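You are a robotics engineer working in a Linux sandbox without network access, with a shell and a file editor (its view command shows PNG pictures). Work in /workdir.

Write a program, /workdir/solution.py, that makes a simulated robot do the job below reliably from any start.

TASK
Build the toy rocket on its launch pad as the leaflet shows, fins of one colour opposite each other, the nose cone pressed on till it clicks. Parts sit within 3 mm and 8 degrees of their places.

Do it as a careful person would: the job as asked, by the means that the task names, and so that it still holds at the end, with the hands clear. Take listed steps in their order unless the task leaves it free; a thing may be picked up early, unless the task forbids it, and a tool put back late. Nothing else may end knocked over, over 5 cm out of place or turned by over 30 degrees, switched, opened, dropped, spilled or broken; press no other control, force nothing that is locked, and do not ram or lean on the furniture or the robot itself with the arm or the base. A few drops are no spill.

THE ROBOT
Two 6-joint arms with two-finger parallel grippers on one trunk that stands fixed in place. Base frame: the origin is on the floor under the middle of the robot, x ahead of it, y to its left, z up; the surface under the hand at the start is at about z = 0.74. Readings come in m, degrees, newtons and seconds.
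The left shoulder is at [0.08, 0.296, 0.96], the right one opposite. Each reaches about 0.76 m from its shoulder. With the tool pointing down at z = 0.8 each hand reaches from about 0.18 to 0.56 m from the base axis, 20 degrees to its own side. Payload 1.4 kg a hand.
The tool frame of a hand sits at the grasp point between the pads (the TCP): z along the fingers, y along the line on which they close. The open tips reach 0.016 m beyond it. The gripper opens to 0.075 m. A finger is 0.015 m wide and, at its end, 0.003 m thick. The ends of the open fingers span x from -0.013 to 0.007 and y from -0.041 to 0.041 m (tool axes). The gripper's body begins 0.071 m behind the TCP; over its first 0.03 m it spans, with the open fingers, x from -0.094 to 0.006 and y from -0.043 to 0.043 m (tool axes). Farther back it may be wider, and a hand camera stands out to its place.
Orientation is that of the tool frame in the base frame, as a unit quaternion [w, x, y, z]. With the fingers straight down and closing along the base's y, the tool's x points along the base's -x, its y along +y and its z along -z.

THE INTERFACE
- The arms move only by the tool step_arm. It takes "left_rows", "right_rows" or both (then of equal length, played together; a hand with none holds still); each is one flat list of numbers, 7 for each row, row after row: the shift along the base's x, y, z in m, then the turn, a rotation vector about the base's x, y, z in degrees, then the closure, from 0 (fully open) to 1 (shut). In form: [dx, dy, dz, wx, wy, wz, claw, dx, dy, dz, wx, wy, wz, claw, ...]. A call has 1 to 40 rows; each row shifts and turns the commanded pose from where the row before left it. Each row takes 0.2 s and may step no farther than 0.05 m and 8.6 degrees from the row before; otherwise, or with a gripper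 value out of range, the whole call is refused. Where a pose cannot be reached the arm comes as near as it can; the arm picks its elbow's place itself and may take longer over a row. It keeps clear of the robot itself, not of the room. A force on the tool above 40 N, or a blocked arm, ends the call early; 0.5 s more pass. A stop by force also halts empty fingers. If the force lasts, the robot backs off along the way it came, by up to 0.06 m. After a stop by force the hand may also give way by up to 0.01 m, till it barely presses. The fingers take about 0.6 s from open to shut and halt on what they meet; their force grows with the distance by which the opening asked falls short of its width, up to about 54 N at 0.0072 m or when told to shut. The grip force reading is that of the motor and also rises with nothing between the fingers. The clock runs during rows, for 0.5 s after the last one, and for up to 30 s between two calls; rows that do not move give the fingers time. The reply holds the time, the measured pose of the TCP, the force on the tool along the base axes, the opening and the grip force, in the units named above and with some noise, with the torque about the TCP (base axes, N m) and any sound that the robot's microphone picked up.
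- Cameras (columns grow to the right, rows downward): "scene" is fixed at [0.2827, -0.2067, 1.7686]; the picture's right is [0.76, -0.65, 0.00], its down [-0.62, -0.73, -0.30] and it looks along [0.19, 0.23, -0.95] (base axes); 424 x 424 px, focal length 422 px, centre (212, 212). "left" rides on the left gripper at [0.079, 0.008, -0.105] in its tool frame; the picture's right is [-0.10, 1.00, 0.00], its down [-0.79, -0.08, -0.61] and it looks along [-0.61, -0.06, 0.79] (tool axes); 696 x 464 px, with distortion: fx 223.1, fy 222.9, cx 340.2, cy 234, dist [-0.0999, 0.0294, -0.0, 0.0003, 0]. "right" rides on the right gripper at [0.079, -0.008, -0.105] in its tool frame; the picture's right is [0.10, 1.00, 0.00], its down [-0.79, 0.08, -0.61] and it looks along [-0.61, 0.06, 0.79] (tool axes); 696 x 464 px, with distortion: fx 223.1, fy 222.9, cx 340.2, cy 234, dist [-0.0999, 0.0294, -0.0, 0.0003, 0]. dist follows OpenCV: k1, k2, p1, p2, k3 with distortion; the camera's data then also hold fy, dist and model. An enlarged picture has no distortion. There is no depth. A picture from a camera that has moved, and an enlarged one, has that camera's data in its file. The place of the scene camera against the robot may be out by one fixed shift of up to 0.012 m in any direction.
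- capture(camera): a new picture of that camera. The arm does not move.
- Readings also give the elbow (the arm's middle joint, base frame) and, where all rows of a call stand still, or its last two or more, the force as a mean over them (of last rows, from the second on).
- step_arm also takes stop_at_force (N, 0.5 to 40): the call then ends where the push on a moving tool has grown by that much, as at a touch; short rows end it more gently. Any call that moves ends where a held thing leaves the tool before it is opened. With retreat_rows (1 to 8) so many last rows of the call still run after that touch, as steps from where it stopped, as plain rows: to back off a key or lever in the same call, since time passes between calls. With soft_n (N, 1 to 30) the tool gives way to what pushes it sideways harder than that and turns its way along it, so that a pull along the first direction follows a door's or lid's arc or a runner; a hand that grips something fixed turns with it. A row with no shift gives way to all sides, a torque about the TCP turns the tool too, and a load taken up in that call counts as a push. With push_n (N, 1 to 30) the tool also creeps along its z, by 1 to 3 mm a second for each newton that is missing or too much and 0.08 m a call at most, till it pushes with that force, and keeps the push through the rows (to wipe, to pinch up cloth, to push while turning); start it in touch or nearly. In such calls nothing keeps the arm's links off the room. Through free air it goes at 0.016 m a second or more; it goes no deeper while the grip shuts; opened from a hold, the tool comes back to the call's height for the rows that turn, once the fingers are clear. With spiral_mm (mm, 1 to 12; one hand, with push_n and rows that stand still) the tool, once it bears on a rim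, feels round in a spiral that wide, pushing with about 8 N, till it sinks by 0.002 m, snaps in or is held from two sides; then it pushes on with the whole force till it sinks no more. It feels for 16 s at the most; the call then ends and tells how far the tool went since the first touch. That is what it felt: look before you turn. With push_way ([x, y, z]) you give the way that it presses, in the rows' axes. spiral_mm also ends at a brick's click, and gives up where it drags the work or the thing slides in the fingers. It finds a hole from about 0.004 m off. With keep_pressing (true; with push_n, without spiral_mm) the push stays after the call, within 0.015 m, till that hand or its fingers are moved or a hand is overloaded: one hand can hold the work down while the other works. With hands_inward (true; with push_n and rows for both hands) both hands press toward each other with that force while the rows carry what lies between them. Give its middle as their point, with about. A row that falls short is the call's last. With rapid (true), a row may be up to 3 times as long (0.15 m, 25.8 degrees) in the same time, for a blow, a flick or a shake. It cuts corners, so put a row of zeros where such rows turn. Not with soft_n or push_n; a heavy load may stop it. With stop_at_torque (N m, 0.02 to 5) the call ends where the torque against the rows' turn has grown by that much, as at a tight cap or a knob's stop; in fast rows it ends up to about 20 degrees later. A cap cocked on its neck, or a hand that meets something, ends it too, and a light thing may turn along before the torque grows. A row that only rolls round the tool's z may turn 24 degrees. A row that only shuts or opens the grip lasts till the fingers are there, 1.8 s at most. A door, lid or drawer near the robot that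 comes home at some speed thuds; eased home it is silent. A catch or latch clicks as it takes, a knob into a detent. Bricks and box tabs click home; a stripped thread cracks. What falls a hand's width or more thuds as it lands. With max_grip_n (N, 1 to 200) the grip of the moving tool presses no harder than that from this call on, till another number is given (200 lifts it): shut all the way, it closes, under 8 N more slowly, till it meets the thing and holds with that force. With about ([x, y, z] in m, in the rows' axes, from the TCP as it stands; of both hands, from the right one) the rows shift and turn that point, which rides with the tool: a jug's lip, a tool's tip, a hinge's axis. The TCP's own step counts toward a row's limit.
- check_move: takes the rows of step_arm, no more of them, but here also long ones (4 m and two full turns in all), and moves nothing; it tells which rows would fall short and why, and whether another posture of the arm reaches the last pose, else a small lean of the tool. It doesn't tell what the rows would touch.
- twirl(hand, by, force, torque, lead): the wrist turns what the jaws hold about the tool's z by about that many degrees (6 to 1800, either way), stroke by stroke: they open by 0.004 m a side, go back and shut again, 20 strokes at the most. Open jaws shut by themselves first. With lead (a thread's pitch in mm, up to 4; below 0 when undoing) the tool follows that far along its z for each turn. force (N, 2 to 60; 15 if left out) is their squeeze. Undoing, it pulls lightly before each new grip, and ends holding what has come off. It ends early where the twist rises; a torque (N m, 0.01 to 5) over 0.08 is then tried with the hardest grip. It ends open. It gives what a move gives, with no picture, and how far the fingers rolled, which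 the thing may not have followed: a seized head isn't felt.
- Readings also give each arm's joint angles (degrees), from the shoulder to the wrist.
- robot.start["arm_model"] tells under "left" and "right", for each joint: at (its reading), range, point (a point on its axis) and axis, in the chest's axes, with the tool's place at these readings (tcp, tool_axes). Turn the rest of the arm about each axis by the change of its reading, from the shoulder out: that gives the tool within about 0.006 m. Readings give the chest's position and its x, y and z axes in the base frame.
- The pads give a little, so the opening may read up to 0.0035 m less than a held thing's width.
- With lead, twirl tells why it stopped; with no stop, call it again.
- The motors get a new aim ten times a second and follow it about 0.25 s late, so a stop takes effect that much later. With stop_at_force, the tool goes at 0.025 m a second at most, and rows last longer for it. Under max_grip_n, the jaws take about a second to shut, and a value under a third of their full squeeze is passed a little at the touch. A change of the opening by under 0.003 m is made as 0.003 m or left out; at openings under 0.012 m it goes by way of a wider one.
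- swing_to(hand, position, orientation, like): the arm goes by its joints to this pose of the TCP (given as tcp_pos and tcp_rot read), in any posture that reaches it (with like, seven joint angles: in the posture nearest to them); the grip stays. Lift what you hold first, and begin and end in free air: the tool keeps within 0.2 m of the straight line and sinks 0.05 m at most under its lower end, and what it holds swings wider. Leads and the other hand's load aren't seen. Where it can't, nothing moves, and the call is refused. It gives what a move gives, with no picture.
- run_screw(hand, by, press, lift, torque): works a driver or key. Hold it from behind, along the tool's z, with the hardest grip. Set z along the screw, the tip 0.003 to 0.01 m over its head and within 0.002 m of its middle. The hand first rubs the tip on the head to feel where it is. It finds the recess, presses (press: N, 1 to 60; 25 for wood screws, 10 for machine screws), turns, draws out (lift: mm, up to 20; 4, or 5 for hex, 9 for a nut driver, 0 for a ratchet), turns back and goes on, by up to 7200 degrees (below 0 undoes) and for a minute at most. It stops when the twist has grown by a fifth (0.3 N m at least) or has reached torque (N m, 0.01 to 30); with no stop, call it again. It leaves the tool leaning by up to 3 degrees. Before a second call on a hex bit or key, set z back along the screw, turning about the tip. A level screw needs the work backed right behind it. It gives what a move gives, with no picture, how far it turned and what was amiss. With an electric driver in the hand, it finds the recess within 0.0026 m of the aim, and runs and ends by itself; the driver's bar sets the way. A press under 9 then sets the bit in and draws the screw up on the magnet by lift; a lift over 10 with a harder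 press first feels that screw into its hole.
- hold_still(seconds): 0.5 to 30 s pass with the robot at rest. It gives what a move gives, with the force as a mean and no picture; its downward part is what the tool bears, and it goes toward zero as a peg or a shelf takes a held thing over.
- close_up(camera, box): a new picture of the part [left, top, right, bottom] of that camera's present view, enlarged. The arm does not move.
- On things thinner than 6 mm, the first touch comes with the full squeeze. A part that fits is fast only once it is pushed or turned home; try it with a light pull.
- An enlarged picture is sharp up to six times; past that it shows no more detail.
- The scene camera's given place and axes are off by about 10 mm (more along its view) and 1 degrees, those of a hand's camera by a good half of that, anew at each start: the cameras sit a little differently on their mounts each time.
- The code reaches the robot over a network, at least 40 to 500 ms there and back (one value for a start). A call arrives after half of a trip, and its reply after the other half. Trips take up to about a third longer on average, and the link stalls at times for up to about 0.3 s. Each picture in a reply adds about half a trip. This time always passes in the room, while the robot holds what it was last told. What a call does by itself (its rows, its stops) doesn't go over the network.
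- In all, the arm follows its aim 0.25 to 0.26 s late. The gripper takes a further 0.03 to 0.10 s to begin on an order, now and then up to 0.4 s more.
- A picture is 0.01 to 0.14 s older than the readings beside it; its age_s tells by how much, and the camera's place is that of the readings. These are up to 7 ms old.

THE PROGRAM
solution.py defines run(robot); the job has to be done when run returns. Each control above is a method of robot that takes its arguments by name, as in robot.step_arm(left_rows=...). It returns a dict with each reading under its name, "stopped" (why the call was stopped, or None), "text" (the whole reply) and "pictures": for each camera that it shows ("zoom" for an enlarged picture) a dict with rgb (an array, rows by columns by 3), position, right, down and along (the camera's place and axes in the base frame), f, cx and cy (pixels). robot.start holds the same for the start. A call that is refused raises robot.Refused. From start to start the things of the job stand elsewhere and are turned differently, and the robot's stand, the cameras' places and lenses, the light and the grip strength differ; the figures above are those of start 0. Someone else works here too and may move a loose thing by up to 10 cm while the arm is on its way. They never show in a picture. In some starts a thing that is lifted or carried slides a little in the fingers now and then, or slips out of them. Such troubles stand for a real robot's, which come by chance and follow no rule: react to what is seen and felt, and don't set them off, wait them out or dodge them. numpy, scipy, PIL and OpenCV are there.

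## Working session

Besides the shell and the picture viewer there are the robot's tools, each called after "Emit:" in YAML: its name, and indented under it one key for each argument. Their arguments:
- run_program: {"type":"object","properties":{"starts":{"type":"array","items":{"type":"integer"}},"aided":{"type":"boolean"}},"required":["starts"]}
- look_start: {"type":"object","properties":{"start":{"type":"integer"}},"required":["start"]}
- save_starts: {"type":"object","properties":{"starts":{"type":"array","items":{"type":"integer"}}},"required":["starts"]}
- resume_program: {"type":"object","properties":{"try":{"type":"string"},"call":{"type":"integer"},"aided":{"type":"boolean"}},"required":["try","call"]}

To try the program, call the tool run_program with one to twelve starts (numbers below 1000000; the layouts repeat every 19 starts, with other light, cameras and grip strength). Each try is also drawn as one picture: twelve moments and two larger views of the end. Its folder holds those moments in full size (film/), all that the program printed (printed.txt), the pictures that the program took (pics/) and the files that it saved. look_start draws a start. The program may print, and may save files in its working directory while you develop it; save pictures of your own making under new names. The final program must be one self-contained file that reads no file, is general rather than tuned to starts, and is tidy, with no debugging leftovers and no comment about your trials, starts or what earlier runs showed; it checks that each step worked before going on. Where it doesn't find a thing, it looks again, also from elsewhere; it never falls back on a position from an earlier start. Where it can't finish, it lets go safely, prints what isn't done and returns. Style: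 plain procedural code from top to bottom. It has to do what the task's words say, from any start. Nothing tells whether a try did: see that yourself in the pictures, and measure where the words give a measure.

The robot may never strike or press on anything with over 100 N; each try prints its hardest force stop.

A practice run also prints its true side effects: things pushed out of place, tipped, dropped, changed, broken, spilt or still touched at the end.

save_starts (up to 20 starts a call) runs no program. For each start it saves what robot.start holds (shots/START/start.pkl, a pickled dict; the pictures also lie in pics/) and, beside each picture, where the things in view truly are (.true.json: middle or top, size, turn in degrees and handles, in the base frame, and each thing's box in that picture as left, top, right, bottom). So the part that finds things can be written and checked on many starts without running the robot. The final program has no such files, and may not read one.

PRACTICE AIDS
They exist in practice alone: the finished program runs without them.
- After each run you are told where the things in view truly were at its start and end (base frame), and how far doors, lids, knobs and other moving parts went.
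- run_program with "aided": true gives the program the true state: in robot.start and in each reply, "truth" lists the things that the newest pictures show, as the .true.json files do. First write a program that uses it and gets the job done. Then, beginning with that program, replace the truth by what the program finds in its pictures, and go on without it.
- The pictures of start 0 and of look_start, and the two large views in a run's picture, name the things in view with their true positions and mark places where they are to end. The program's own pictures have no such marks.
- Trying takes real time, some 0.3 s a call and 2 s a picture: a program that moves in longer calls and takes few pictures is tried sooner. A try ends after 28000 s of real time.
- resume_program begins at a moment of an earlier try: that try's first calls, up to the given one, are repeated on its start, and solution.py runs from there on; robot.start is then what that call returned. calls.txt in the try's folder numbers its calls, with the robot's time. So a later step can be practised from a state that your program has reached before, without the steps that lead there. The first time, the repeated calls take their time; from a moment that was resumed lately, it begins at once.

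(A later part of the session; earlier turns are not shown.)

Emit:
run_program:
  starts: [114,115,116,117,119,120,122,123,125,129,130,131]
  aided: true

```text
start 114: the program ran to its end; ended at 855 s after 423 calls; force stops 0; side effects: none; picture: runs/028_start114/film.png
truly, at the start (base frame, m): launch pad middle [0.506, 0.139, 0.791], turned -101.0 degrees; fin hub middle [0.334, 0.049, 0.782], turned 176.0 degrees; yellow rocket fin middle [0.432, -0.074, 0.775], turned 178.0 degrees; blue rocket fin middle [0.431, -0.11, 0.775], turned 178.0 degrees; yellow rocket fin middle [0.43, -0.146, 0.775], turned 178.0 degrees; blue rocket fin middle [0.428, -0.182, 0.775], turned 178.0 degrees; rocket body tube middle [0.505, 0.363, 0.796], turned -22.0 degrees; nose cone middle [0.331, 0.306, 0.769], turned -128.0 degrees; green project board middle [0.426, 0.062, 0.744], turned -92.0 degrees; fin holder middle [0.429, -0.128, 0.756], turned -92.0 degrees
truly, at the end (base frame, m): launch pad middle [0.441, 0.049, 0.791], turned -115.0 degrees; fin hub middle [0.441, 0.049, 0.796], turned 44.0 degrees; yellow rocket fin middle [0.415, 0.076, 0.789], turned 134.0 degrees; blue rocket fin middle [0.468, 0.075, 0.789], turned 44.0 degrees; yellow rocket fin middle [0.467, 0.021, 0.789], turned -46.0 degrees; blue rocket fin middle [0.413, 0.022, 0.789], turned -136.0 degrees; rocket body tube middle [0.441, 0.049, 0.86], turned -60.0 degrees; nose cone middle [0.441, 0.049, 0.929], turned 135.0 degrees; fin holder middle [0.428, -0.128, 0.756], turned -92.0 degrees; green project board middle [0.426, 0.062, 0.744], turned -92.0 degrees
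The rocket is built.

start 115: the program ran to its end; ended at 806 s after 445 calls; force stops 0; side effects: none; picture: runs/028_start115/film.png
truly, at the start (base frame, m): launch pad middle [0.567, 0.044, 0.791], turned 43.0 degrees; fin hub middle [0.353, 0.013, 0.782], turned -172.0 degrees; yellow rocket fin middle [0.445, -0.087, 0.775], turned -178.0 degrees; blue rocket fin middle [0.447, -0.123, 0.775], turned -178.0 degrees; yellow rocket fin middle [0.448, -0.159, 0.775], turned -178.0 degrees; blue rocket fin middle [0.449, -0.195, 0.775], turned -178.0 degrees; rocket body tube middle [0.435, 0.268, 0.796], turned 91.0 degrees; nose cone middle [0.464, 0.199, 0.769], turned -78.0 degrees; green project board middle [0.428, 0.048, 0.744], turned -88.0 degrees; fin holder middle [0.445, -0.141, 0.756], turned -88.0 degrees
truly, at the end (base frame, m): launch pad middle [0.456, 0.051, 0.791], turned 44.0 degrees; fin hub middle [0.456, 0.05, 0.796], turned 132.0 degrees; yellow rocket fin middle [0.43, 0.079, 0.789], turned 132.0 degrees; blue rocket fin middle [0.484, 0.076, 0.789], turned 42.0 degrees; yellow rocket fin middle [0.481, 0.022, 0.789], turned -48.0 degrees; blue rocket fin middle [0.427, 0.025, 0.789], turned -139.0 degrees; rocket body tube middle [0.455, 0.05, 0.86], turned 68.0 degrees; nose cone middle [0.455, 0.05, 0.929], turned 106.0 degrees; fin holder middle [0.445, -0.142, 0.756], turned -88.0 degrees; green project board middle [0.428, 0.048, 0.744], turned -88.0 degrees
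The rocket is built.

start 116: the program ran to its end; ended at 784 s after 439 calls; force stops 0; side effects: none; picture: runs/028_start116/film.png
truly, at the start (base frame, m): launch pad middle [0.535, -0.082, 0.79], turned 103.0 degrees; fin hub middle [0.355, 0.069, 0.782], turned -153.0 degrees; yellow rocket fin middle [0.382, -0.179, 0.775], turned 179.0 degrees; blue rocket fin middle [0.382, -0.215, 0.775], turned 179.0 degrees; yellow rocket fin middle [0.381, -0.251, 0.775], turned 179.0 degrees; blue rocket fin middle [0.38, -0.287, 0.775], turned 179.0 degrees; rocket body tube middle [0.393, 0.152, 0.796], turned 149.0 degrees; nose cone middle [0.494, 0.232, 0.769], turned -176.0 degrees; fin holder middle [0.379, -0.233, 0.756], turned -91.0 degrees; green project board middle [0.373, -0.043, 0.744], turned -91.0 degrees
truly, at the end (base frame, m): launch pad middle [0.434, -0.019, 0.791], turned 116.0 degrees; fin hub middle [0.434, -0.02, 0.796], turned 128.0 degrees; yellow rocket fin middle [0.411, 0.01, 0.789], turned 128.0 degrees; blue rocket fin middle [0.464, 0.004, 0.789], turned 38.0 degrees; yellow rocket fin middle [0.457, -0.05, 0.789], turned -52.0 degrees; blue rocket fin middle [0.404, -0.043, 0.789], turned -142.0 degrees; rocket body tube middle [0.435, -0.02, 0.86], turned 130.0 degrees; nose cone middle [0.435, -0.02, 0.929], turned 127.0 degrees; fin holder middle [0.38, -0.23, 0.756], turned -90.0 degrees; green project board middle [0.373, -0.043, 0.744], turned -91.0 degrees
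The rocket is built.

start 117: the program ran to its end; ended at 853 s after 442 calls; force stops 0; side effects: none; picture: runs/028_start117/film.png
truly, at the start (base frame, m): launch pad middle [0.498, 0.081, 0.791], turned -169.0 degrees; fin hub middle [0.324, 0.008, 0.782], turned -105.0 degrees; yellow rocket fin middle [0.433, -0.07, 0.775], turned -177.0 degrees; blue rocket fin middle [0.435, -0.106, 0.775], turned -177.0 degrees; yellow rocket fin middle [0.437, -0.142, 0.775], turned -177.0 degrees; blue rocket fin middle [0.439, -0.178, 0.775], turned -177.0 degrees; rocket body tube middle [0.531, 0.229, 0.796], turned -167.0 degrees; nose cone middle [0.326, 0.287, 0.769], turned 157.0 degrees; green project board middle [0.413, 0.065, 0.744], turned -87.0 degrees; fin holder middle [0.434, -0.124, 0.756], turned -87.0 degrees; rocket leaflet middle [0.694, 0.007, 0.873], turned -90.0 degrees
truly, at the end (base frame, m): launch pad middle [0.435, 0.079, 0.791], turned -162.0 degrees; fin hub middle [0.435, 0.079, 0.796], turned -44.0 degrees; yellow rocket fin middle [0.462, 0.053, 0.789], turned -44.0 degrees; blue rocket fin middle [0.461, 0.107, 0.789], turned 46.0 degrees; yellow rocket fin middle [0.407, 0.106, 0.789], turned 136.0 degrees; blue rocket fin middle [0.408, 0.052, 0.789], turned -134.0 degrees; rocket body tube middle [0.435, 0.079, 0.86], turned 166.0 degrees; nose cone middle [0.435, 0.079, 0.929], turned -177.0 degrees; fin holder middle [0.433, -0.123, 0.756], turned -86.0 degrees; green project board middle [0.413, 0.065, 0.744], turned -87.0 degrees
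The rocket is built.

start 119: the program ran to its end; ended at 839 s after 459 calls; force stops 0; side effects: none; picture: runs/028_start119/film.png
truly, at the start (base frame, m): launch pad middle [0.556, 0.097, 0.791], turned 170.0 degrees; fin hub middle [0.383, 0.175, 0.782], turned 36.0 degrees; yellow rocket fin middle [0.493, -0.041, 0.775], turned -178.0 degrees; blue rocket fin middle [0.494, -0.077, 0.775], turned -178.0 degrees; yellow rocket fin middle [0.496, -0.113, 0.775], turned -178.0 degrees; blue rocket fin middle [0.497, -0.149, 0.775], turned -178.0 degrees; rocket body tube middle [0.594, 0.284, 0.796], turned -5.0 degrees; nose cone middle [0.422, 0.299, 0.769], turned -84.0 degrees; green project board middle [0.476, 0.094, 0.744], turned -88.0 degrees; fin holder middle [0.493, -0.095, 0.756], turned -88.0 degrees
truly, at the end (base frame, m): launch pad middle [0.402, 0.057, 0.791], turned 152.0 degrees; fin hub middle [0.401, 0.057, 0.796], turned -44.0 degrees; yellow rocket fin middle [0.374, 0.083, 0.789], turned 136.0 degrees; blue rocket fin middle [0.428, 0.084, 0.789], turned 46.0 degrees; yellow rocket fin middle [0.428, 0.03, 0.789], turned -44.0 degrees; blue rocket fin middle [0.375, 0.03, 0.789], turned -134.0 degrees; rocket body tube middle [0.401, 0.057, 0.86], turned -40.0 degrees; nose cone middle [0.401, 0.057, 0.929], turned 116.0 degrees; green project board middle [0.476, 0.094, 0.744], turned -88.0 degrees; fin holder middle [0.492, -0.101, 0.756], turned -87.0 degrees
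Trouble: the right arm was stopped in row 11 (right hand): the held thing left the tool; the commanded pose is now the measured one
The rocket is built.

start 120: the program ran to its end; ended at 869 s after 463 calls; force stops 0; side effects: none; picture: runs/028_start120/film.png
truly, at the start (base frame, m): launch pad middle [0.513, 0.099, 0.791], turned -104.0 degrees; fin hub middle [0.325, 0.187, 0.782], turned -128.0 degrees; yellow rocket fin middle [0.415, -0.042, 0.775], turned 178.0 degrees; blue rocket fin middle [0.414, -0.078, 0.775], turned 178.0 degrees; yellow rocket fin middle [0.412, -0.114, 0.775], turned 178.0 degrees; blue rocket fin middle [0.411, -0.15, 0.775], turned 178.0 degrees; rocket body tube middle [0.349, 0.261, 0.796], turned 58.0 degrees; nose cone middle [0.44, 0.273, 0.769], turned -105.0 degrees; fin holder middle [0.411, -0.096, 0.756], turned -92.0 degrees; green project board middle [0.409, 0.095, 0.744], turned -92.0 degrees; rocket leaflet middle [0.776, 0.141, 0.873], turned -98.0 degrees
truly, at the end (base frame, m): launch pad middle [0.396, 0.07, 0.791], turned -118.0 degrees; fin hub middle [0.397, 0.071, 0.796], turned 136.0 degrees; yellow rocket fin middle [0.369, 0.097, 0.789], turned 136.0 degrees; blue rocket fin middle [0.423, 0.098, 0.789], turned 46.0 degrees; yellow rocket fin middle [0.424, 0.044, 0.789], turned -44.0 degrees; blue rocket fin middle [0.37, 0.043, 0.789], turned -134.0 degrees; rocket body tube middle [0.397, 0.071, 0.86], turned 31.0 degrees; nose cone middle [0.397, 0.071, 0.929], turned 78.0 degrees; green project board middle [0.409, 0.095, 0.744], turned -92.0 degrees; fin holder middle [0.406, -0.1, 0.756], turned -88.0 degrees
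The rocket is built.

start 122: the program ran to its end; ended at 914 s after 465 calls; force stops 0; side effects: none; picture: runs/028_start122/film.png
truly, at the start (base frame, m): launch pad middle [0.393, 0.15, 0.791], turned -105.0 degrees; fin hub middle [0.279, 0.159, 0.782], turned -67.0 degrees; yellow rocket fin middle [0.351, -0.04, 0.775], turned -178.0 degrees; blue rocket fin middle [0.352, -0.076, 0.775], turned -178.0 degrees; yellow rocket fin middle [0.353, -0.112, 0.775], turned -178.0 degrees; blue rocket fin middle [0.354, -0.148, 0.775], turned -178.0 degrees; rocket body tube middle [0.364, 0.492, 0.761], turned -4.0 degrees; nose cone middle [0.283, -0.029, 0.769], turned 21.0 degrees; fin holder middle [0.351, -0.094, 0.756], turned -88.0 degrees; green project board middle [0.335, 0.095, 0.744], turned -88.0 degrees
truly, at the end (base frame, m): launch pad middle [0.396, 0.072, 0.791], turned -118.0 degrees; fin hub middle [0.396, 0.072, 0.796], turned 47.0 degrees; yellow rocket fin middle [0.424, 0.046, 0.789], turned -43.0 degrees; blue rocket fin middle [0.422, 0.1, 0.789], turned 47.0 degrees; yellow rocket fin middle [0.369, 0.098, 0.789], turned 137.0 degrees; blue rocket fin middle [0.371, 0.044, 0.789], turned -133.0 degrees; rocket body tube middle [0.397, 0.071, 0.86], turned 174.0 degrees; nose cone middle [0.397, 0.071, 0.929], turned 69.0 degrees; fin holder middle [0.351, -0.095, 0.756], turned -88.0 degrees; green project board middle [0.335, 0.095, 0.744], turned -88.0 degrees
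The rocket is built.

start 123: the program ran to its end; ended at 1056 s after 451 calls; force stops 0; side effects: none; picture: runs/028_start123/film.png
truly, at the start (base frame, m): launch pad middle [0.488, 0.15, 0.791], turned 74.0 degrees; fin hub middle [0.273, 0.139, 0.782], turned 32.0 degrees; yellow rocket fin middle [0.359, -0.047, 0.775], turned 180.0 degrees; blue rocket fin middle [0.359, -0.083, 0.775], turned 180.0 degrees; yellow rocket fin middle [0.359, -0.119, 0.775], turned 180.0 degrees; blue rocket fin middle [0.359, -0.155, 0.775], turned 180.0 degrees; rocket body tube middle [0.413, 0.491, 0.761], turned -3.0 degrees; nose cone middle [0.382, 0.232, 0.769], turned -55.0 degrees; fin holder middle [0.357, -0.101, 0.756], turned -90.0 degrees; green project board middle [0.347, 0.089, 0.744], turned -90.0 degrees; rocket leaflet middle [0.731, 0.106, 0.873], turned -86.0 degrees
truly, at the end (base frame, m): launch pad middle [0.396, 0.072, 0.791], turned 61.0 degrees; fin hub middle [0.396, 0.072, 0.796], turned -41.0 degrees; yellow rocket fin middle [0.367, 0.096, 0.789], turned 139.0 degrees; blue rocket fin middle [0.421, 0.1, 0.789], turned 49.0 degrees; yellow rocket fin middle [0.425, 0.047, 0.789], turned -41.0 degrees; blue rocket fin middle [0.371, 0.043, 0.789], turned -131.0 degrees; rocket body tube middle [0.396, 0.072, 0.86], turned 163.0 degrees; nose cone middle [0.396, 0.072, 0.929], turned 109.0 degrees; fin holder middle [0.357, -0.1, 0.756], turned -90.0 degrees; green project board middle [0.347, 0.089, 0.744], turned -90.0 degrees
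Trouble: the tube doesn't sit in the fingers as it did
The rocket is built.

start 125: the program ran to its end; ended at 865 s after 443 calls; force stops 0; side effects: none; picture: runs/028_start125/film.png
truly, at the start (base frame, m): launch pad middle [0.406, 0.026, 0.791], turned 126.0 degrees; fin hub middle [0.242, 0.083, 0.782], turned -116.0 degrees; yellow rocket fin middle [0.353, -0.141, 0.775], turned 179.0 degrees; blue rocket fin middle [0.352, -0.177, 0.775], turned 179.0 degrees; yellow rocket fin middle [0.352, -0.213, 0.775], turned 179.0 degrees; blue rocket fin middle [0.351, -0.249, 0.775], turned 179.0 degrees; rocket body tube middle [0.346, 0.18, 0.796], turned 166.0 degrees; nose cone middle [0.454, 0.177, 0.769], turned 137.0 degrees; fin holder middle [0.35, -0.195, 0.756], turned -91.0 degrees; green project board middle [0.342, -0.005, 0.744], turned -91.0 degrees; rocket leaflet middle [0.674, 0.07, 0.873], turned -109.0 degrees
truly, at the end (base frame, m): launch pad middle [0.406, 0.026, 0.791], turned 126.0 degrees; fin hub middle [0.406, 0.026, 0.796], turned -49.0 degrees; yellow rocket fin middle [0.431, -0.003, 0.789], turned -49.0 degrees; blue rocket fin middle [0.435, 0.051, 0.789], turned 41.0 degrees; yellow rocket fin middle [0.381, 0.054, 0.789], turned 131.0 degrees; blue rocket fin middle [0.378, 0.0, 0.789], turned -139.0 degrees; rocket body tube middle [0.406, 0.026, 0.86], turned 146.0 degrees; nose cone middle [0.406, 0.026, 0.929], turned 144.0 degrees; fin holder middle [0.35, -0.193, 0.756], turned -90.0 degrees
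The rocket is built.

start 129: the program ran to its end; ended at 853 s after 457 calls; force stops 0; side effects: none; picture: runs/028_start129/film.png
truly, at the start (base frame, m): launch pad middle [0.403, 0.027, 0.791], turned -134.0 degrees; fin hub middle [0.255, -0.043, 0.782], turned -78.0 degrees; yellow rocket fin middle [0.304, -0.133, 0.775], turned -178.0 degrees; blue rocket fin middle [0.305, -0.169, 0.775], turned -178.0 degrees; yellow rocket fin middle [0.306, -0.205, 0.775], turned -178.0 degrees; blue rocket fin middle [0.307, -0.241, 0.775], turned -178.0 degrees; rocket body tube middle [0.27, 0.263, 0.796], turned -142.0 degrees; nose cone middle [0.376, 0.252, 0.769], turned -149.0 degrees; green project board middle [0.289, 0.003, 0.744], turned -88.0 degrees; fin holder middle [0.304, -0.187, 0.756], turned -88.0 degrees; rocket leaflet middle [0.671, -0.03, 0.873], turned -108.0 degrees
truly, at the end (base frame, m): launch pad middle [0.373, 0.034, 0.791], turned -131.0 degrees; fin hub middle [0.373, 0.034, 0.796], turned -135.0 degrees; yellow rocket fin middle [0.346, 0.061, 0.789], turned 135.0 degrees; blue rocket fin middle [0.4, 0.061, 0.789], turned 45.0 degrees; yellow rocket fin middle [0.4, 0.007, 0.789], turned -45.0 degrees; blue rocket fin middle [0.346, 0.007, 0.789], turned -135.0 degrees; rocket body tube middle [0.373, 0.033, 0.86], turned -166.0 degrees; nose cone middle [0.373, 0.033, 0.929], turned 110.0 degrees; fin holder middle [0.304, -0.184, 0.756], turned -88.0 degrees
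The rocket is built.

start 130: the program ran to its end; ended at 641 s after 387 calls; force stops 0; side effects: rk fin1 is still touched; picture: runs/028_start130/film.png
truly, at the start (base frame, m): launch pad middle [0.424, 0.061, 0.791], turned 98.0 degrees; fin hub middle [0.219, 0.002, 0.782], turned 67.0 degrees; yellow rocket fin middle [0.314, -0.12, 0.775], turned 174.0 degrees; blue rocket fin middle [0.31, -0.156, 0.775], turned 174.0 degrees; yellow rocket fin middle [0.307, -0.192, 0.775], turned 174.0 degrees; blue rocket fin middle [0.303, -0.228, 0.775], turned 174.0 degrees; rocket body tube middle [0.314, 0.267, 0.796], turned 6.0 degrees; nose cone middle [0.414, 0.211, 0.769], turned 61.0 degrees; fin holder middle [0.307, -0.174, 0.756], turned -96.0 degrees; green project board middle [0.315, 0.016, 0.744], turned -96.0 degrees; rocket leaflet middle [0.675, -0.129, 0.873], turned -108.0 degrees
truly, at the end (base frame, m): launch pad middle [0.394, 0.038, 0.791], turned 85.0 degrees; fin hub middle [0.394, 0.038, 0.796], turned 135.0 degrees; yellow rocket fin middle [0.421, 0.012, 0.789], turned -45.0 degrees; blue rocket fin middle [0.366, 0.01, 0.893], turned -134.0 degrees; yellow rocket fin middle [0.366, 0.065, 0.789], turned 137.0 degrees; blue rocket fin middle [0.304, -0.226, 0.775], turned 175.0 degrees; rocket body tube middle [0.314, 0.267, 0.796], turned 6.0 degrees; nose cone middle [0.409, 0.213, 0.769], turned 107.0 degrees; green project board middle [0.315, 0.016, 0.744], turned -96.0 degrees; fin holder middle [0.307, -0.172, 0.756], turned -96.0 degrees; rocket leaflet middle [0.675, -0.129, 0.873], turned -108.0 degrees
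Trouble: the pad is not where it was
Trouble: the first blue fin won't slide down its slot
Trouble: the first blue fin can't be set down
Trouble: the first blue fin can't be set down
Trouble: the first blue fin can't be set down
Trouble: the first blue fin can't be set down
Trouble: the first blue fin can't be set down
Trouble: the first blue fin can't be set down
Trouble: the first blue fin can't be set down
Trouble: the first blue fin can't be set down
Trouble: the first blue fin can't be set down
Trouble: the first blue fin can't be set down
Trouble: the first blue fin can't be set down
Trouble: the first blue fin can't be set down
Trouble: the first blue fin can't be set down
Not done: the first blue fin, the second blue fin, the body tube, the nose cone

start 131: the program ran to its end; ended at 888 s after 487 calls; force stops 0; side effects: none; picture: runs/028_start131/film.png
truly, at the start (base frame, m): launch pad middle [0.559, -0.117, 0.791], turned 5.0 degrees; fin hub middle [0.429, -0.073, 0.782], turned 145.0 degrees; yellow rocket fin middle [0.416, -0.193, 0.775], turned -179.0 degrees; blue rocket fin middle [0.416, -0.229, 0.775], turned -179.0 degrees; yellow rocket fin middle [0.416, -0.265, 0.775], turned -179.0 degrees; blue rocket fin middle [0.417, -0.301, 0.775], turned -179.0 degrees; rocket body tube middle [0.496, 0.257, 0.796], turned -40.0 degrees; nose cone middle [0.387, 0.237, 0.769], turned -67.0 degrees; green project board middle [0.402, -0.057, 0.744], turned -89.0 degrees; fin holder middle [0.415, -0.247, 0.756], turned -89.0 degrees
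truly, at the end (base frame, m): launch pad middle [0.385, 0.06, 0.791], turned 27.0 degrees; fin hub middle [0.385, 0.059, 0.796], turned -134.0 degrees; yellow rocket fin middle [0.413, 0.033, 0.789], turned -44.0 degrees; blue rocket fin middle [0.411, 0.087, 0.789], turned 46.0 degrees; yellow rocket fin middle [0.357, 0.086, 0.789], turned 136.0 degrees; blue rocket fin middle [0.359, 0.032, 0.789], turned -135.0 degrees; rocket body tube middle [0.385, 0.059, 0.86], turned -70.0 degrees; nose cone middle [0.385, 0.059, 0.929], turned 85.0 degrees; fin holder middle [0.415, -0.248, 0.756], turned -90.0 degrees; green project board middle [0.402, -0.057, 0.744], turned -89.0 degrees
The rocket is built.
```

```bash
cd /workdir; ls; ls dev; wc -l dev/p*.py solution.py; cat runs/028_start130/out.txt | tail -80
```

```text
dev
pics
runs
shots
solution.py
start0
a.png
b.png
b.sh
build.py
bundle.py
c.png
cal.py
cal2.py
cal3.py
cams.pkl
col.py
dbg.py
e1.py
e2.py
e3.py
e4.py
e5.py
ed.py
end.py
f1.py
f2.py
f3.py
fits.pkl
g1.py
g2.py
geo.py
k1.py
kin.py
l.sh
l1.py
l2.py
lab.py
maprows.pkl
mont.py
o1.py
o10.py
o11.py
o2.py
o3.py
o4.py
o5.py
o5a.txt
o5b.txt
o6.py
o7.py
o8.py
o9.py
ok.npy
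old
p0_base.py
p1_vision.py
p2_arm.py
p3_room.py
p4_look.py
p5_survey.py
p6_grip.py
p7_fit.py
p8_job.py
plot.py
q1.py
q2.py
q3.py
reach.py
s.sh
sheet.py
sheet0.png
sheet1.png
t1.py
truths.txt
tv.py
v.py
vis.py
x1.py
x2.py
x3.py
x4.py
x5.py
x6.py
x7.py
x8.py
x9.py
x_drop.py
x_map.py
x_sync.py
z.py
   101 dev/p0_base.py
   359 dev/p1_vision.py
   208 dev/p2_arm.py
   138 dev/p3_room.py
   310 dev/p4_look.py
   111 dev/p5_survey.py
   394 dev/p6_grip.py
   155 dev/p7_fit.py
   329 dev/p8_job.py
    12 dev/plot.py
  2174 solution.py
  4291 total
[308|112] trim 2 left -0.111
[309|112] felt [ 0.     0.439 -0.386  0.25   0.     0.027] [-3.9, -2.6, 4.1]
[311|113]   sight hub left [0.797 0.371 0.623 0.641 0.486 0.575 0.798] [ 1.8  0.2 -0.5 -0.2 -1.  -0.2]
[312|114]   sight hub right [0.865] [-1.8 -0.3 -0.1  0.1  1.4  1.4]
[312|114]   part 0.756 [-0.068  0.254 -0.235 -0.343  0.462  0.304] [-26.9  -0.2  35.5]
[312|114] DOWN first blue fin 0 [ 1.  -0.9  1.   0.8 -4.5  3. ] [-0.8, 0.5, 1.4]
[319|115]   sight hub left [0.847] [ 1.9  0.2 -0.3 -0.2 -1.1 -2.1]
[320|116]   sight hub right [0.821] [-1.1  0.4  1.4  1.   0.3  0.6]
[320|116]   part 0.603 [ 0.  -0.8 -1.2  1.7 -0.9 -1.1] [-26.2  -0.8  36.6]
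[320|116] hover [-1.   1.   2.9 -0.4 -3.1  0.5] lands -0.0293
[321|116] trim 1 left -0.00195
[322|116] felt [ 0.     0.708 -0.1   -0.035 -0.018  0.15 ] [-2.3, -2.0, 4.0]
[324|117]   sight hub left [0.774 0.371 0.638 0.642 0.527 0.53  0.775] [ 1.2 -0.2 -1.4 -0.9 -0.4  0.5]
[325|118]   sight hub right [0.878] [-1.4  0.   0.4 -0.   1.1 -0.5]
[325|118]   part 0.838 [ 0.551  0.926  0.741 -1.082  0.455  0.6  ] [-27.3  -0.4  36. ]
[325|118] DOWN first blue fin 0 [-0.9 -0.2  0.1 -0.6 -3.5 -2.4] [0.0, -0.7, 1.4]
[331|119]   sight hub left [0.843] [ 1.5  0.2 -0.1  0.1 -1.1  0.6]
[332|120]   sight hub right [0.855] [-2.1  0.3  0.8  0.9  0.3  0.2]
[332|120]   part 0.602 [-0.7 -0.7 -2.3  1.1 -0.7 -0.2] [-26.   -0.5  38.1]
[332|120] hover [ 0.4  0.4  1.  -0.1 -4.  -0.8] lands 0.723
[332|120] trim 0 left -0.132
[333|120] felt [ 0.     0.678 -0.326 -0.186  0.    -0.001] [-1.7, -1.2, 2.9]
[335|121]   sight hub left [0.807] [ 2.3 -0.3 -0.8 -0.9 -0.3 -0.4]
[336|122]   sight hub right [0.856] [-2.2  0.4  0.5  0.7  0.5  0.5]
[336|122]   part 0.611 [-0.022  0.143 -0.187 -0.094  0.349  0.146] [-26.1  -0.4  38.3]
[336|122] DOWN first blue fin 0.4 [-0.4  0.3 -2.6 -0.2 -4.  -0.8] [-0.5, -0.2, 1.3]
[337|122] slide 0.015 [-1.7 -0.  12.7  0.   0.4  0.1] [1.4, 1.4, 5.9]
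[337|122] TROUBLE the first blue fin won't slide down its slot
[342|123]   sight first blue fin right [0.965] [ 2.   5.9 -3.   0.2 -0.3  3.3]
[342|123] free place first blue fin [0.142 0.39  0.29 ]
[342|123] target first blue fin inf
[342|123] TROUBLE the first blue fin can't be set down
[347|124]   sight first blue fin right [0.966] [-2.1  1.8 -1.9 -0.3  0.   3.4]
[347|124] free place first blue fin [0.142 0.39  0.29 ]
[347|124] target first blue fin inf
[347|124] TROUBLE the first blue fin can't be set down
[351|125]   sight first blue fin right [0.965] [-2.   1.8  0.9  0.  -0.3  3.4]
[351|125] free place first blue fin [0.142 0.39  0.29 ]
[351|125] target first blue fin inf
[351|125] TROUBLE the first blue fin can't be set down
[355|126]   sight first blue fin right [0.967] [-1.9  1.9  0.3  0.1 -0.3  3.4]
[355|126] free place first blue fin [0.142 0.39  0.29 ]
[355|126] target first blue fin inf
[355|126] TROUBLE the first blue fin can't be set down
[359|127]   sight first blue fin right [0.962] [-1.9  1.9  0.2  0.1 -0.3  3.4]
[359|127] free place first blue fin [0.142 0.39  0.29 ]
[359|127] target first blue fin inf
[359|127] TROUBLE the first blue fin can't be set down
[363|128]   sight first blue fin right [0.961] [-1.7  2.1 -0.2  0.1 -0.3  3.4]
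[363|128] free place first blue fin [0.142 0.39  0.29 ]
[363|128] target first blue fin inf
[363|128] TROUBLE the first blue fin can't be set down
[363|128] free place first blue fin [0.142 0.39  0.29 ]
[363|128] target first blue fin inf
[363|128] TROUBLE the first blue fin can't be set down
[367|129]   sight first blue fin right [0.961] [-2.6  1.2  1.4 -0.1 -0.3  3.5]
[367|129] free place first blue fin [0.142 0.39  0.29 ]
[367|129] target first blue fin inf
[367|129] TROUBLE the first blue fin can't be set down
[371|130]   sight first blue fin right [0.948] [-1.5  2.4 -1.   0.1 -0.3  3.4]
[371|130] free place first blue fin [0.142 0.39  0.29 ]
[371|130] target first blue fin inf
[371|130] TROUBLE the first blue fin can't be set down
[375|131]   sight first blue fin right [0.943] [-1.9  1.9  0.2  0.1 -0.3  3.4]
[375|131] free place first blue fin [0.142 0.39  0.29 ]
[375|131] target first blue fin inf
[375|131] TROUBLE the first blue fin can't be set down
[379|132]   sight first blue fin right [0.944] [-1.9  2.   0.2  0.1 -0.3  3.4]
[379|132] free place first blue fin [0.142 0.39  0.29 ]
[379|132] target first blue fin inf
[379|132] TROUBLE the first blue fin can't be set down
[383|133]   sight first blue fin right [0.938] [-2.   1.9  0.1 -0.  -0.1  3.4]
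[383|133] free place first blue fin [0.142 0.39  0.29 ]
[383|133] target first blue fin inf
[383|133] TROUBLE the first blue fin can't be set down
[387|134]   sight first blue fin right [0.934] [-1.9  1.9 -0.   0.  -0.2  3.4]
[387|134] free place first blue fin [0.142 0.39  0.29 ]
[387|134] target first blue fin inf
[387|134] TROUBLE the first blue fin can't be set down
[387|134] END 1e+03 132
```

```bash
cd /workdir/dev; cat p6_grip.py
```

```text
from p5_survey import *


# ---------------------------------------------------------------- choosing a grip
# A grip is the tool's pose in the axes of the thing. Grips are offered as (cost, arm, grip), and the places
# where a thing may end by a function of the arm and the grip that gives (cost, pose of the thing).

def backed(T, distance):
    """The tool's pose drawn back from T, half way between straight up and along its fingers."""
    way = UP - T[:3, 2]
    return shifted(T, distance * unit(way - T[:3, 1] * (way @ T[:3, 1])))


def upright(point, yaw=0):
    return pose(rz(yaw), point)


def width_between(shape, grip):
    """How wide the shape is where the pads meet it."""
    probes = block((-4, 0, 4), np.arange(-40, 40, 0.4), np.arange(-4, 15, 3)) * MM
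    points = apply(grip, probes)
    inside = np.any([(points @ planes[:, :3].T + planes[:, 3]).max(1) < 0.0002 for planes in shape["solids"]], axis=0)
    return np.ptp(probes[inside, 1]) if inside.any() else 0.0


def opening_for(width):
    return min(0.075, 0.017 + 1.35 * width)


def strain(room, arm, goal, opening, but, floor=None):
    """How unfit a pose is: infinite if out of reach, and growing as the room round the arm gets tight."""
    q = posture(arm, goal)
    if q is None:
        return np.inf
    free = clearance(room, arm, q, opening, None, but, floor, alone=True)
    return 3 * ramp(joint_room(arm, q), 15, 3) ** 2 + max(0, 0.02 - free) / 0.005 + 20 * (free < 0.004)


def floor_for(room, thing, T):
    """How low the fingers may go to grip the thing at this pose. For a flat fin they touch the board."""
    return min(room["floor"], foot_of(thing["shape"], T)) - 0.012 * (is_fin(thing) and tilt(T) > 45)


def best_target(room, arm, name, grip, targets, bound=np.inf):
    """The target that suits this grip best, with its cost."""
    thing, best = room["things"][name], (bound, None)
    opening = opening_for(width_between(thing["shape"], grip))
    options = [(cost + room["doubt"] * room["dice"].random(), target) for cost, target in targets(arm, grip)]
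    for cost, target in sorted(options, key=lambda t: t[0]):
        for goal in (target @ grip, shifted(target @ grip, 0.025 * UP), backed(target @ grip, 0.04)):
            if cost < best[0]:
                cost += strain(room, arm, goal, opening, [name, *rocket_parts(room)], floor_for(room, thing, target)) / 2
        best = min(best, (cost, target), key=lambda b: b[0])
    return best


def plan_grip(room, name, grips, targets=None):
    """The best of the grips for both taking the thing and bringing it to one of its targets.
    After a failure, chance has a say, so that another way is tried."""
    thing, best = room["things"][name], (np.inf, None, None)
    grips = [(cost + room["doubt"] * room["dice"].random(), arm, grip) for cost, arm, grip in grips]
    for cost, arm, grip in sorted(grips, key=lambda g: g[0]):
        for back in (0, 0.025, 0.06):
            if cost < best[0]:
                cost += strain(room, arm, backed(thing["T"] @ grip, back), opening_for(width_between(thing["shape"], grip)),
                               [name], floor_for(room, thing, thing["T"])) / (1 + (back > 0))
        if targets and cost < best[0]:
            extra, target = best_target(room, arm, name, grip, targets, best[0] - cost)
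            cost += np.inf if target is None else extra
        best = min(best, (cost, arm, grip), key=lambda b: b[0])
    note("plan", name, best[0], *([best[1]["side"], (thing["T"] @ best[2])[:3, 2], best[2][:3, 3] * 1e3] if best[1] else []))  # DEV
    return best


def top_grips(room, name, height, leans, cost=0):
    """Grips across a round, standing thing from above."""
    T = room["things"][name]["T"]
    level = turn_onto(T[:3, 2], UP * np.sign(T[2, 2])) @ T[:3, :3]
    return [(cost + abs(aside) / 30 + abs(lean - leans[0]) / 20, arm,
             pose(level.T @ hand_turn(bearing(arm, T[:3, 3]) + aside, lean), [0, 0, height]))
            for arm in room["arms"] for aside in (0, -20, 20, -40, 40, -65, 65, -90, 90) for lean in leans]


def side_grips(room, name, height):
    """Grips across a round thing that lies on its side."""
    T = room["things"][name]["T"]
    return [(abs(lean) / 60 + abs(roll) / 8, arm,
             inv(T) @ pose(hand_turn(heading(T[:3, 2]) + flip, lean) @ rx(roll), apply(T, height * UP)) @ pose(p=[0, 0, -0.004 - abs(roll) / 3000]))
            for arm in room["arms"] for flip in (0, 180) for lean in (-30, -22, -12, 0, 12, 25, 35, 45) for roll in (0, -18, 18)]


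def rail_grips(room):
    """Grips across the rails of the standing hub."""
    T = room["things"]["hub"]["T"]
    return [(abs(wrapped(heading(T[:3, 0]) + yaw - bearing(arm, T[:3, 3]))) / 50 + abs(lean - 25) / 20, arm,
             pose(hand_turn(yaw, lean), [0, 0, 0.04])) for arm in room["arms"] for yaw in (0, 90, 180, 270) for lean in (25, 15, 35, 5, -5, -15)]


def face_grips(room):
    """The right hand's grips on a fin's faces, which leave its root free."""
    return [(abs(lean - 35) / 10, room["arms"][1], pose(hand_turn(180, lean), [x, 0, 0.032]))
            for lean, x in ((35, 0.026), (25, 0.028), (45, 0.025), (17, 0.0305), (10, 0.033))]


def edge_grips(room, name):
    """Grips on the root and the tip of a fin that lies flat."""
    T = room["things"][name]["T"]
    return [(abs(lean) / 10, arm, inv(T) @ pose(hand_turn(heading(T[:3, 2]) + flip, lean), apply(T, [0.022, 0, 0.008]) + 0.011 * UP))
            for arm in room["arms"] for flip in (0, 180) for lean in (5, 15, -5, 25, -15)]


def grips_for(room, name):
    """The ways to take the named part as it stands or lies."""
    thing = room["things"][name]
    slant = tilt(thing["T"])
    if is_fin(thing):
        return face_grips(room) if slant < 45 else edge_grips(room, name)
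    if slant > 140:
        return top_grips(room, name, 0.02, (45, 55, -30))
    if slant > 45:
        return side_grips(room, name, dict(pad=0.05, hub=0.036, tube=0.068, cone=0.027)[name])
    if name == "hub":
        return rail_grips(room) + top_grips(room, name, 0.069, (20, 5, -10, -22), 2)
    return top_grips(room, name, *dict(pad=(0.062, (30, 20, 40, 50)), tube=(0.078, (28, 20, 36, 10)), cone=(0.03, (25, 15, 35, 45)))[name])


def spun_targets(T, step=15, centre=None, lean=100):
    """Targets for a thing that may end at this pose, or turned by so many steps about the vertical.
    The best are those where the hand faces away from its shoulder and doesn't lean far."""
    centre = T[:3, 3] if centre is None else centre
    options = [turned(T, rz(yaw), centre) for yaw in range(0, 360, step)]
    return lambda arm, grip: [(abs(wrapped(heading((option @ grip)[:3, 1]) - 90 - bearing(arm, centre))) / 40
                               + max(0, 115 - tilt(option @ grip)) / 10, option) for option in options if tilt(option @ grip) > 180 - lean]


def free_place(room, name, radius, near):
    """A place on the board for the named thing, near the given one and clear of the others."""
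    best, others = (np.inf,), loose_things(room, [name])
    for x in np.arange(0.28, 0.5, 0.01):
        for y in np.arange(-0.2, 0.3, 0.01):
            cost = size((np.array([x, y]) - near) * [1 + (x < 0.365) + (x > 0.445), 1])
            if cost < best[0]:
                ball = np.array([[x, y, room["floor"] + z, radius] for z in (0.002, 0.02, 0.04)])
                gaps = np.array([distance_to(thing, ball) for thing in others])
                inside = cv2.pointPolygonTest(room["board"], (x, y), True) - radius
                cost += 1.5 * np.sum((0.04 - gaps).clip(0)) + 10 * np.sum((0.015 - gaps).clip(0)) + 5 * max(0, 0.003 - inside)
                best = min(best, (cost, x, y))
    note("free place", name, np.array(best))  # DEV
    return np.array([best[1], best[2], room["floor"]])


def handy_targets(room, name):
    """Targets on a free part of the board from where the thing is easily taken: standing if that can be
    done, or else lying across the arm's way, and in another way than it has lain there."""
    thing = room["things"][name]
    shape, before = thing["shape"], thing["T"]
    site = free_place(room, name, max(0.04, 0.056 * (name == "pad")), (0.37, -0.17 if before[1, 3] < -0.1 and not is_fin(thing) else 0.23))
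    ways = np.array([0, 180]) if is_fin(thing) else np.array([90, 240]) * np.sign(site[1] - room["things"]["pad"]["T"][1, 3])
    lay_there = size(middle_of(thing)[:2] - site[:2]) < 0.05

    def bother(T):
        same = lay_there and T[:3, 2] @ before[:3, 2] > 0.8
        return (tilt(T) > 45) * (10 * (name != "cone") + 10 * same + np.abs(wrapped(heading(T[:3, 2]) - ways)).min() / 15)

    def targets(arm, grip):
        spin = (heading(grip[:3, 1]) + 90) * shape["round"]
        poses = [pose(slant @ rz(flip - spin)) for slant, _ in shape["rests"] if slant[2, 2] > -0.5
                 for flip in ((0, 180) if slant[2, 2] < 0.9 and not is_fin(thing) else (0,))]
        poses = [shifted(T, site - [*apply(T, shape["middle"])[:2], foot_of(shape, T)]) for T in poses]
        return [(cost + bother(option), option) for T in poses for cost, option in spun_targets(T, centre=site, lean=80)(arm, grip)]
    return targets


# ---------------------------------------------------------------- taking and putting down

def back_off(arm, distance):
    """Draws the hand back, and towards the shoulder if it must."""
    here = tool_pose(arm)
    for drift in (0, 0.3, 0.7):
        goal = shifted(backed(here, distance), drift * distance * unit(arm["points"][1] - here[:3, 3]))
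        if tool_line(arm, arm["q"], goal):
            return glide(arm, goal, free=False)


def get_clear(room, arm):
    """Takes the hand out of a tight place. From among the parts it goes upwards; else the way that gives room."""
    here, load, outward = tool_pose(arm), load_of(room, arm), np.array([0, side_of(arm), 0])
    if clearance(room, arm, arm["q"], load=load) > 0.02:
        return
    ways = [UP, UP - here[:3, 2], UP + outward, UP + unit(arm["points"][1] - here[:3, 3]), outward]
    paths = [path for path in (tool_line(arm, arm["q"], shifted(here, 0.06 * unit(way)), 0.007) for way in ways) if path]
    if clearance(room, arm, arm["q"], load=load, alone=True) > 0.004:
        paths.sort(key=lambda path: -min(0.015, clearance(room, arm, path[-1], load=load)))
    if paths:
        follow(arm, paths[0], free=False)


def close_on(room, arm, name, grip, force=30):
    """Brings the open fingers round the thing and shuts them."""
    thing, helper = room["things"][name], arm["other"]
    width = width_between(thing["shape"], grip)
    if not helper["holds"]:
        go_home(room, helper)
    set_jaws(arm, opening_for(width))
    travel(room, arm, backed(thing["T"] @ grip, 0.06))
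    for back in (0.022, 0):
        before = thing["T"]
        if thing["on"] and is_fin(thing):
            proud = stands_proud(room, spot(room, arm, thing["on"][0], beside=name), name)
            if proud == np.inf:
                raise Trouble("the %s is not where it was" % name)
            thing["T"] = thing["T"] @ pose(p=proud * UP * (proud > 0.002))
        else:
            spot(room, arm, name)
        thing["T"] = nearest_alike(thing["shape"], thing["T"], before)
        settle(arm, backed(thing["T"] @ grip, back), 0.002 if back else 0.0012, free=back > 0)
    note("at grip", name, gap(tool_pose(arm), thing["T"] @ grip)[:3] * 1e3)  # DEV
    relax(arm)
    set_jaws(arm, 0, force)
    note("width", arm["width"] * 1e3, "of", width * 1e3, arm["reply"][arm["side"] + "_finger_force"])  # DEV
    if abs(arm["width"] - width + 0.001) > min(0.1 * width + 0.0015, 0.0045):
        set_jaws(arm, opening_for(width))
        back_off(arm, 0.05)
        raise Trouble("the fingers have missed the %s" % name)
    arm.update(holds=name, grip=inv(tool_pose(arm)) @ thing["T"], held_width=arm["width"])
    thing["sightings"] = []


def held_pose(arm):
    return tool_pose(arm) @ arm["grip"]


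def carry_to(arm, T):
    return T @ inv(arm["grip"])


def carry(room, arm, T):
    """Brings the held thing to this pose, with the other arm out of the way."""
    go_home(room, arm["other"])
    travel(room, arm, carry_to(arm, T))


def centred(arm, shape, T):
    """The pose nearest to T at which the thing is midway between the fingers and square to them."""
    across, middle = tool_pose(arm)[:3, 1], apply(T, shape["middle"])
    axis = T[:3, np.abs(across @ T[:3, :3]).argmax() if "fin" in shape else 2]
    along = across * (axis @ across)
    T = turned(T, turn_onto(axis, along if "fin" in shape else axis - along), middle)
    return shifted(T, across * ((tool_pose(arm)[:3, 3] - middle) @ across))


def see_held(room, arm):
    """Looks how the held thing sits in the fingers, for it may have slid or swung between them.
    Tells whether it is seen there."""
    thing, tool, fits = room["things"][arm["holds"]], tool_pose(arm), []
    thing["T"] = centred(arm, thing["shape"], held_pose(arm))
    view = photograph(arm, middle_of(thing) - 0.008 * UP, 2.2 * (thing["shape"]["reach"] + 0.016))
    for sunk, angle in [(0, 0), (0.014, 0), (0.028, 0), (0, 15), (0, -15), (0.014, 25), (0.014, -25), (0, 35), (0, -35), (0, 60), (0, -60)]:
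        guess = turned(shifted(thing["T"], -sunk * UP), turn(tool[:3, 1] * angle * DEG), tool[:3, 3])
        fits.append(sight(room, view, arm["holds"], centred(arm, thing["shape"], guess), 0.011 if angle == 0 else 0.018))
        if fits[-1][1] > 0.65:
            break
    T, score = max(fits, key=lambda f: f[1])
    if score > 0.45:
        thing["T"], arm["grip"] = T, inv(tool) @ T
    return score > 0.45


def held_well(room, arm):
    """Looks whether the held thing is still well between the pads."""
    return see_held(room, arm) and distance_to(room["things"][arm["holds"]], np.r_[tool_pose(arm)[:3, 3], 0][None]) < 0.007


def take(room, name, plan):
    """Picks the thing up as planned. Gives the arm."""
    _, arm, grip = plan
    if arm is None:
        raise Trouble("no hand can take the %s" % name)
    close_on(room, arm, name, grip, 200 if name == "pad" else 30)
    room["things"][name].update(on=None, raised=0.0)
    arm["lift"] = 3.5 * (name == "pad")
    raised = shifted(tool_pose(arm), (0.055 if is_fin(room["things"][name]) else 0.035) * UP)
    glide(arm, raised if tool_line(arm, arm["q"], raised) else backed(tool_pose(arm), 0.035), 0.007, free=False)
    if not see_held(room, arm):
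        raise Trouble("the %s can't be seen in the fingers" % name)
    return arm


def target_for(room, arm, targets):
    """The best target for the held thing, or None if the arm reaches none."""
    cost, target = best_target(room, arm, arm["holds"], inv(arm["grip"]), targets)
    note("target", arm["holds"], cost)  # DEV
    return target


def let_go(room, arm, retreat=0.05):
    thing = room["things"][arm["holds"]]
    arm["lift"] = 0.0
    relax(arm)
    thing["T"], arm["holds"] = held_pose(arm), None
    if thing["on"] and not is_fin(thing):
        base, place = thing["on"]
        thing["on"] = base, upright(place[:3, 3], heading((inv(room["things"][base]["T"]) @ thing["T"])[:3, 0]))
    carry_along(room)
    set_jaws(arm, opening_for(arm["width"]))
    back_off(arm, retreat)


def put_down(room, arm, targets=None):
    """Sets the held thing on the board at the best of the targets, or else in a handy way. One that
    isn't seen in the fingers goes down in steps till it is felt to touch."""
    name = arm["holds"]
    targets = targets or handy_targets(room, name)
    for _ in range(3):
        target, grip = target_for(room, arm, targets), arm["grip"]
        if target is None:
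            raise Trouble("the %s can't be set down" % name)
        carry(room, arm, shifted(target, 0.035 * UP))
        seen = see_held(room, arm)
        slip = gap(inv(grip), inv(arm["grip"]))
        if size(slip[:3]) < 0.006 and size(slip[3:]) < 7 * DEG:
            break
    for height in [0.008] if seen else np.arange(0.028, 0, -0.007):
        settle(arm, carry_to(arm, shifted(target, height * UP)), 0.003, 3, free=seen)
        if held_pose(arm)[2, 3] > target[2, 3] + height + 0.004:
            break
    glide(arm, carry_to(arm, shifted(target, (height - 0.012) * UP)), 0.005, free=False)
    note("put down", gap(held_pose(arm), target) / [MM, MM, MM, DEG, DEG, DEG])  # DEV
    let_go(room, arm)
    spot(room, arm, name)


def fetch(room, name, targets):
    """Takes the part so that it can be brought to one of the targets. Where no grip serves well for
    that, the part is first set down in a handier way. Gives the arm and the target."""
    for detours in range(4):
        arm = holding(room, name)
        if not arm:
            grips = grips_for(room, name)
            plan = direct = plan_grip(room, name, grips, targets)
            if direct[0] > 6 + 8 * detours:
                detour = plan_grip(room, name, grips, handy_targets(room, name))
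                plan = detour if detour[0] + 2 < direct[0] else direct
            arm = take(room, name, plan)
            if plan is not direct:
                put_down(room, arm)
                continue
        target = target_for(room, arm, targets)
        if target is not None:
            return arm, target
        put_down(room, arm)
    raise Trouble("the %s can't be brought to its place" % name)


def hand_over(room, name):
    """The left hand holds a fin by its edges. It offers the fin to the right hand, which takes it by its faces."""
    left, right = room["arms"]
    best = (np.inf,)
    for yaw, lean, roll in block((-100, -70, -40), (25, 45, 65), range(-120, 121, 20)):
        offer = pose(hand_turn(yaw, lean) @ rz(roll), [0.36, 0.02, 0.95])
        burden = strain(room, left, offer, 0.07, []) + strain(room, left, offer @ pose(p=-0.04 * UP), 0.07, [])
        for cost, _, grip in face_grips(room)[:3]:
            goal = offer @ left["grip"] @ grip
            if burden + cost < best[0]:
                cost += burden + strain(room, right, goal, 0.022, []) + strain(room, right, backed(goal, 0.06), 0.022, [])
                best = min(best, (cost, offer, grip), key=lambda b: b[0])
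    note("hand over", best[0])  # DEV
    if best[0] > 20:
        return put_down(room, left)
    go_home(room, right)
    travel(room, left, best[1])
    see_held(room, left)
    close_on(room, right, name, best[2])
    left["holds"] = None
    set_jaws(left, 0.06)
    glide(left, tool_pose(left) @ pose(p=-0.04 * UP), free=False)
    go_home(room, left)
    see_held(room, right)


def fetch_fin(room, name):
    """Gets the fin into the right hand, held by its faces."""
    (left, right), fin = room["arms"], room["things"][name]
    for _ in range(6):
        if left["holds"]:
            hand_over(room, name)
        elif right["holds"] and right["width"] > 0.02:
            put_down(room, right)
        elif right["holds"]:
            return
        else:
            grips = [(cost + 5 * (arm is right), arm, grip) for cost, arm, grip in grips_for(room, name)]
            take(room, name, plan_grip(room, name, grips))
    raise Trouble("the %s can't be taken by its faces" % name)
```

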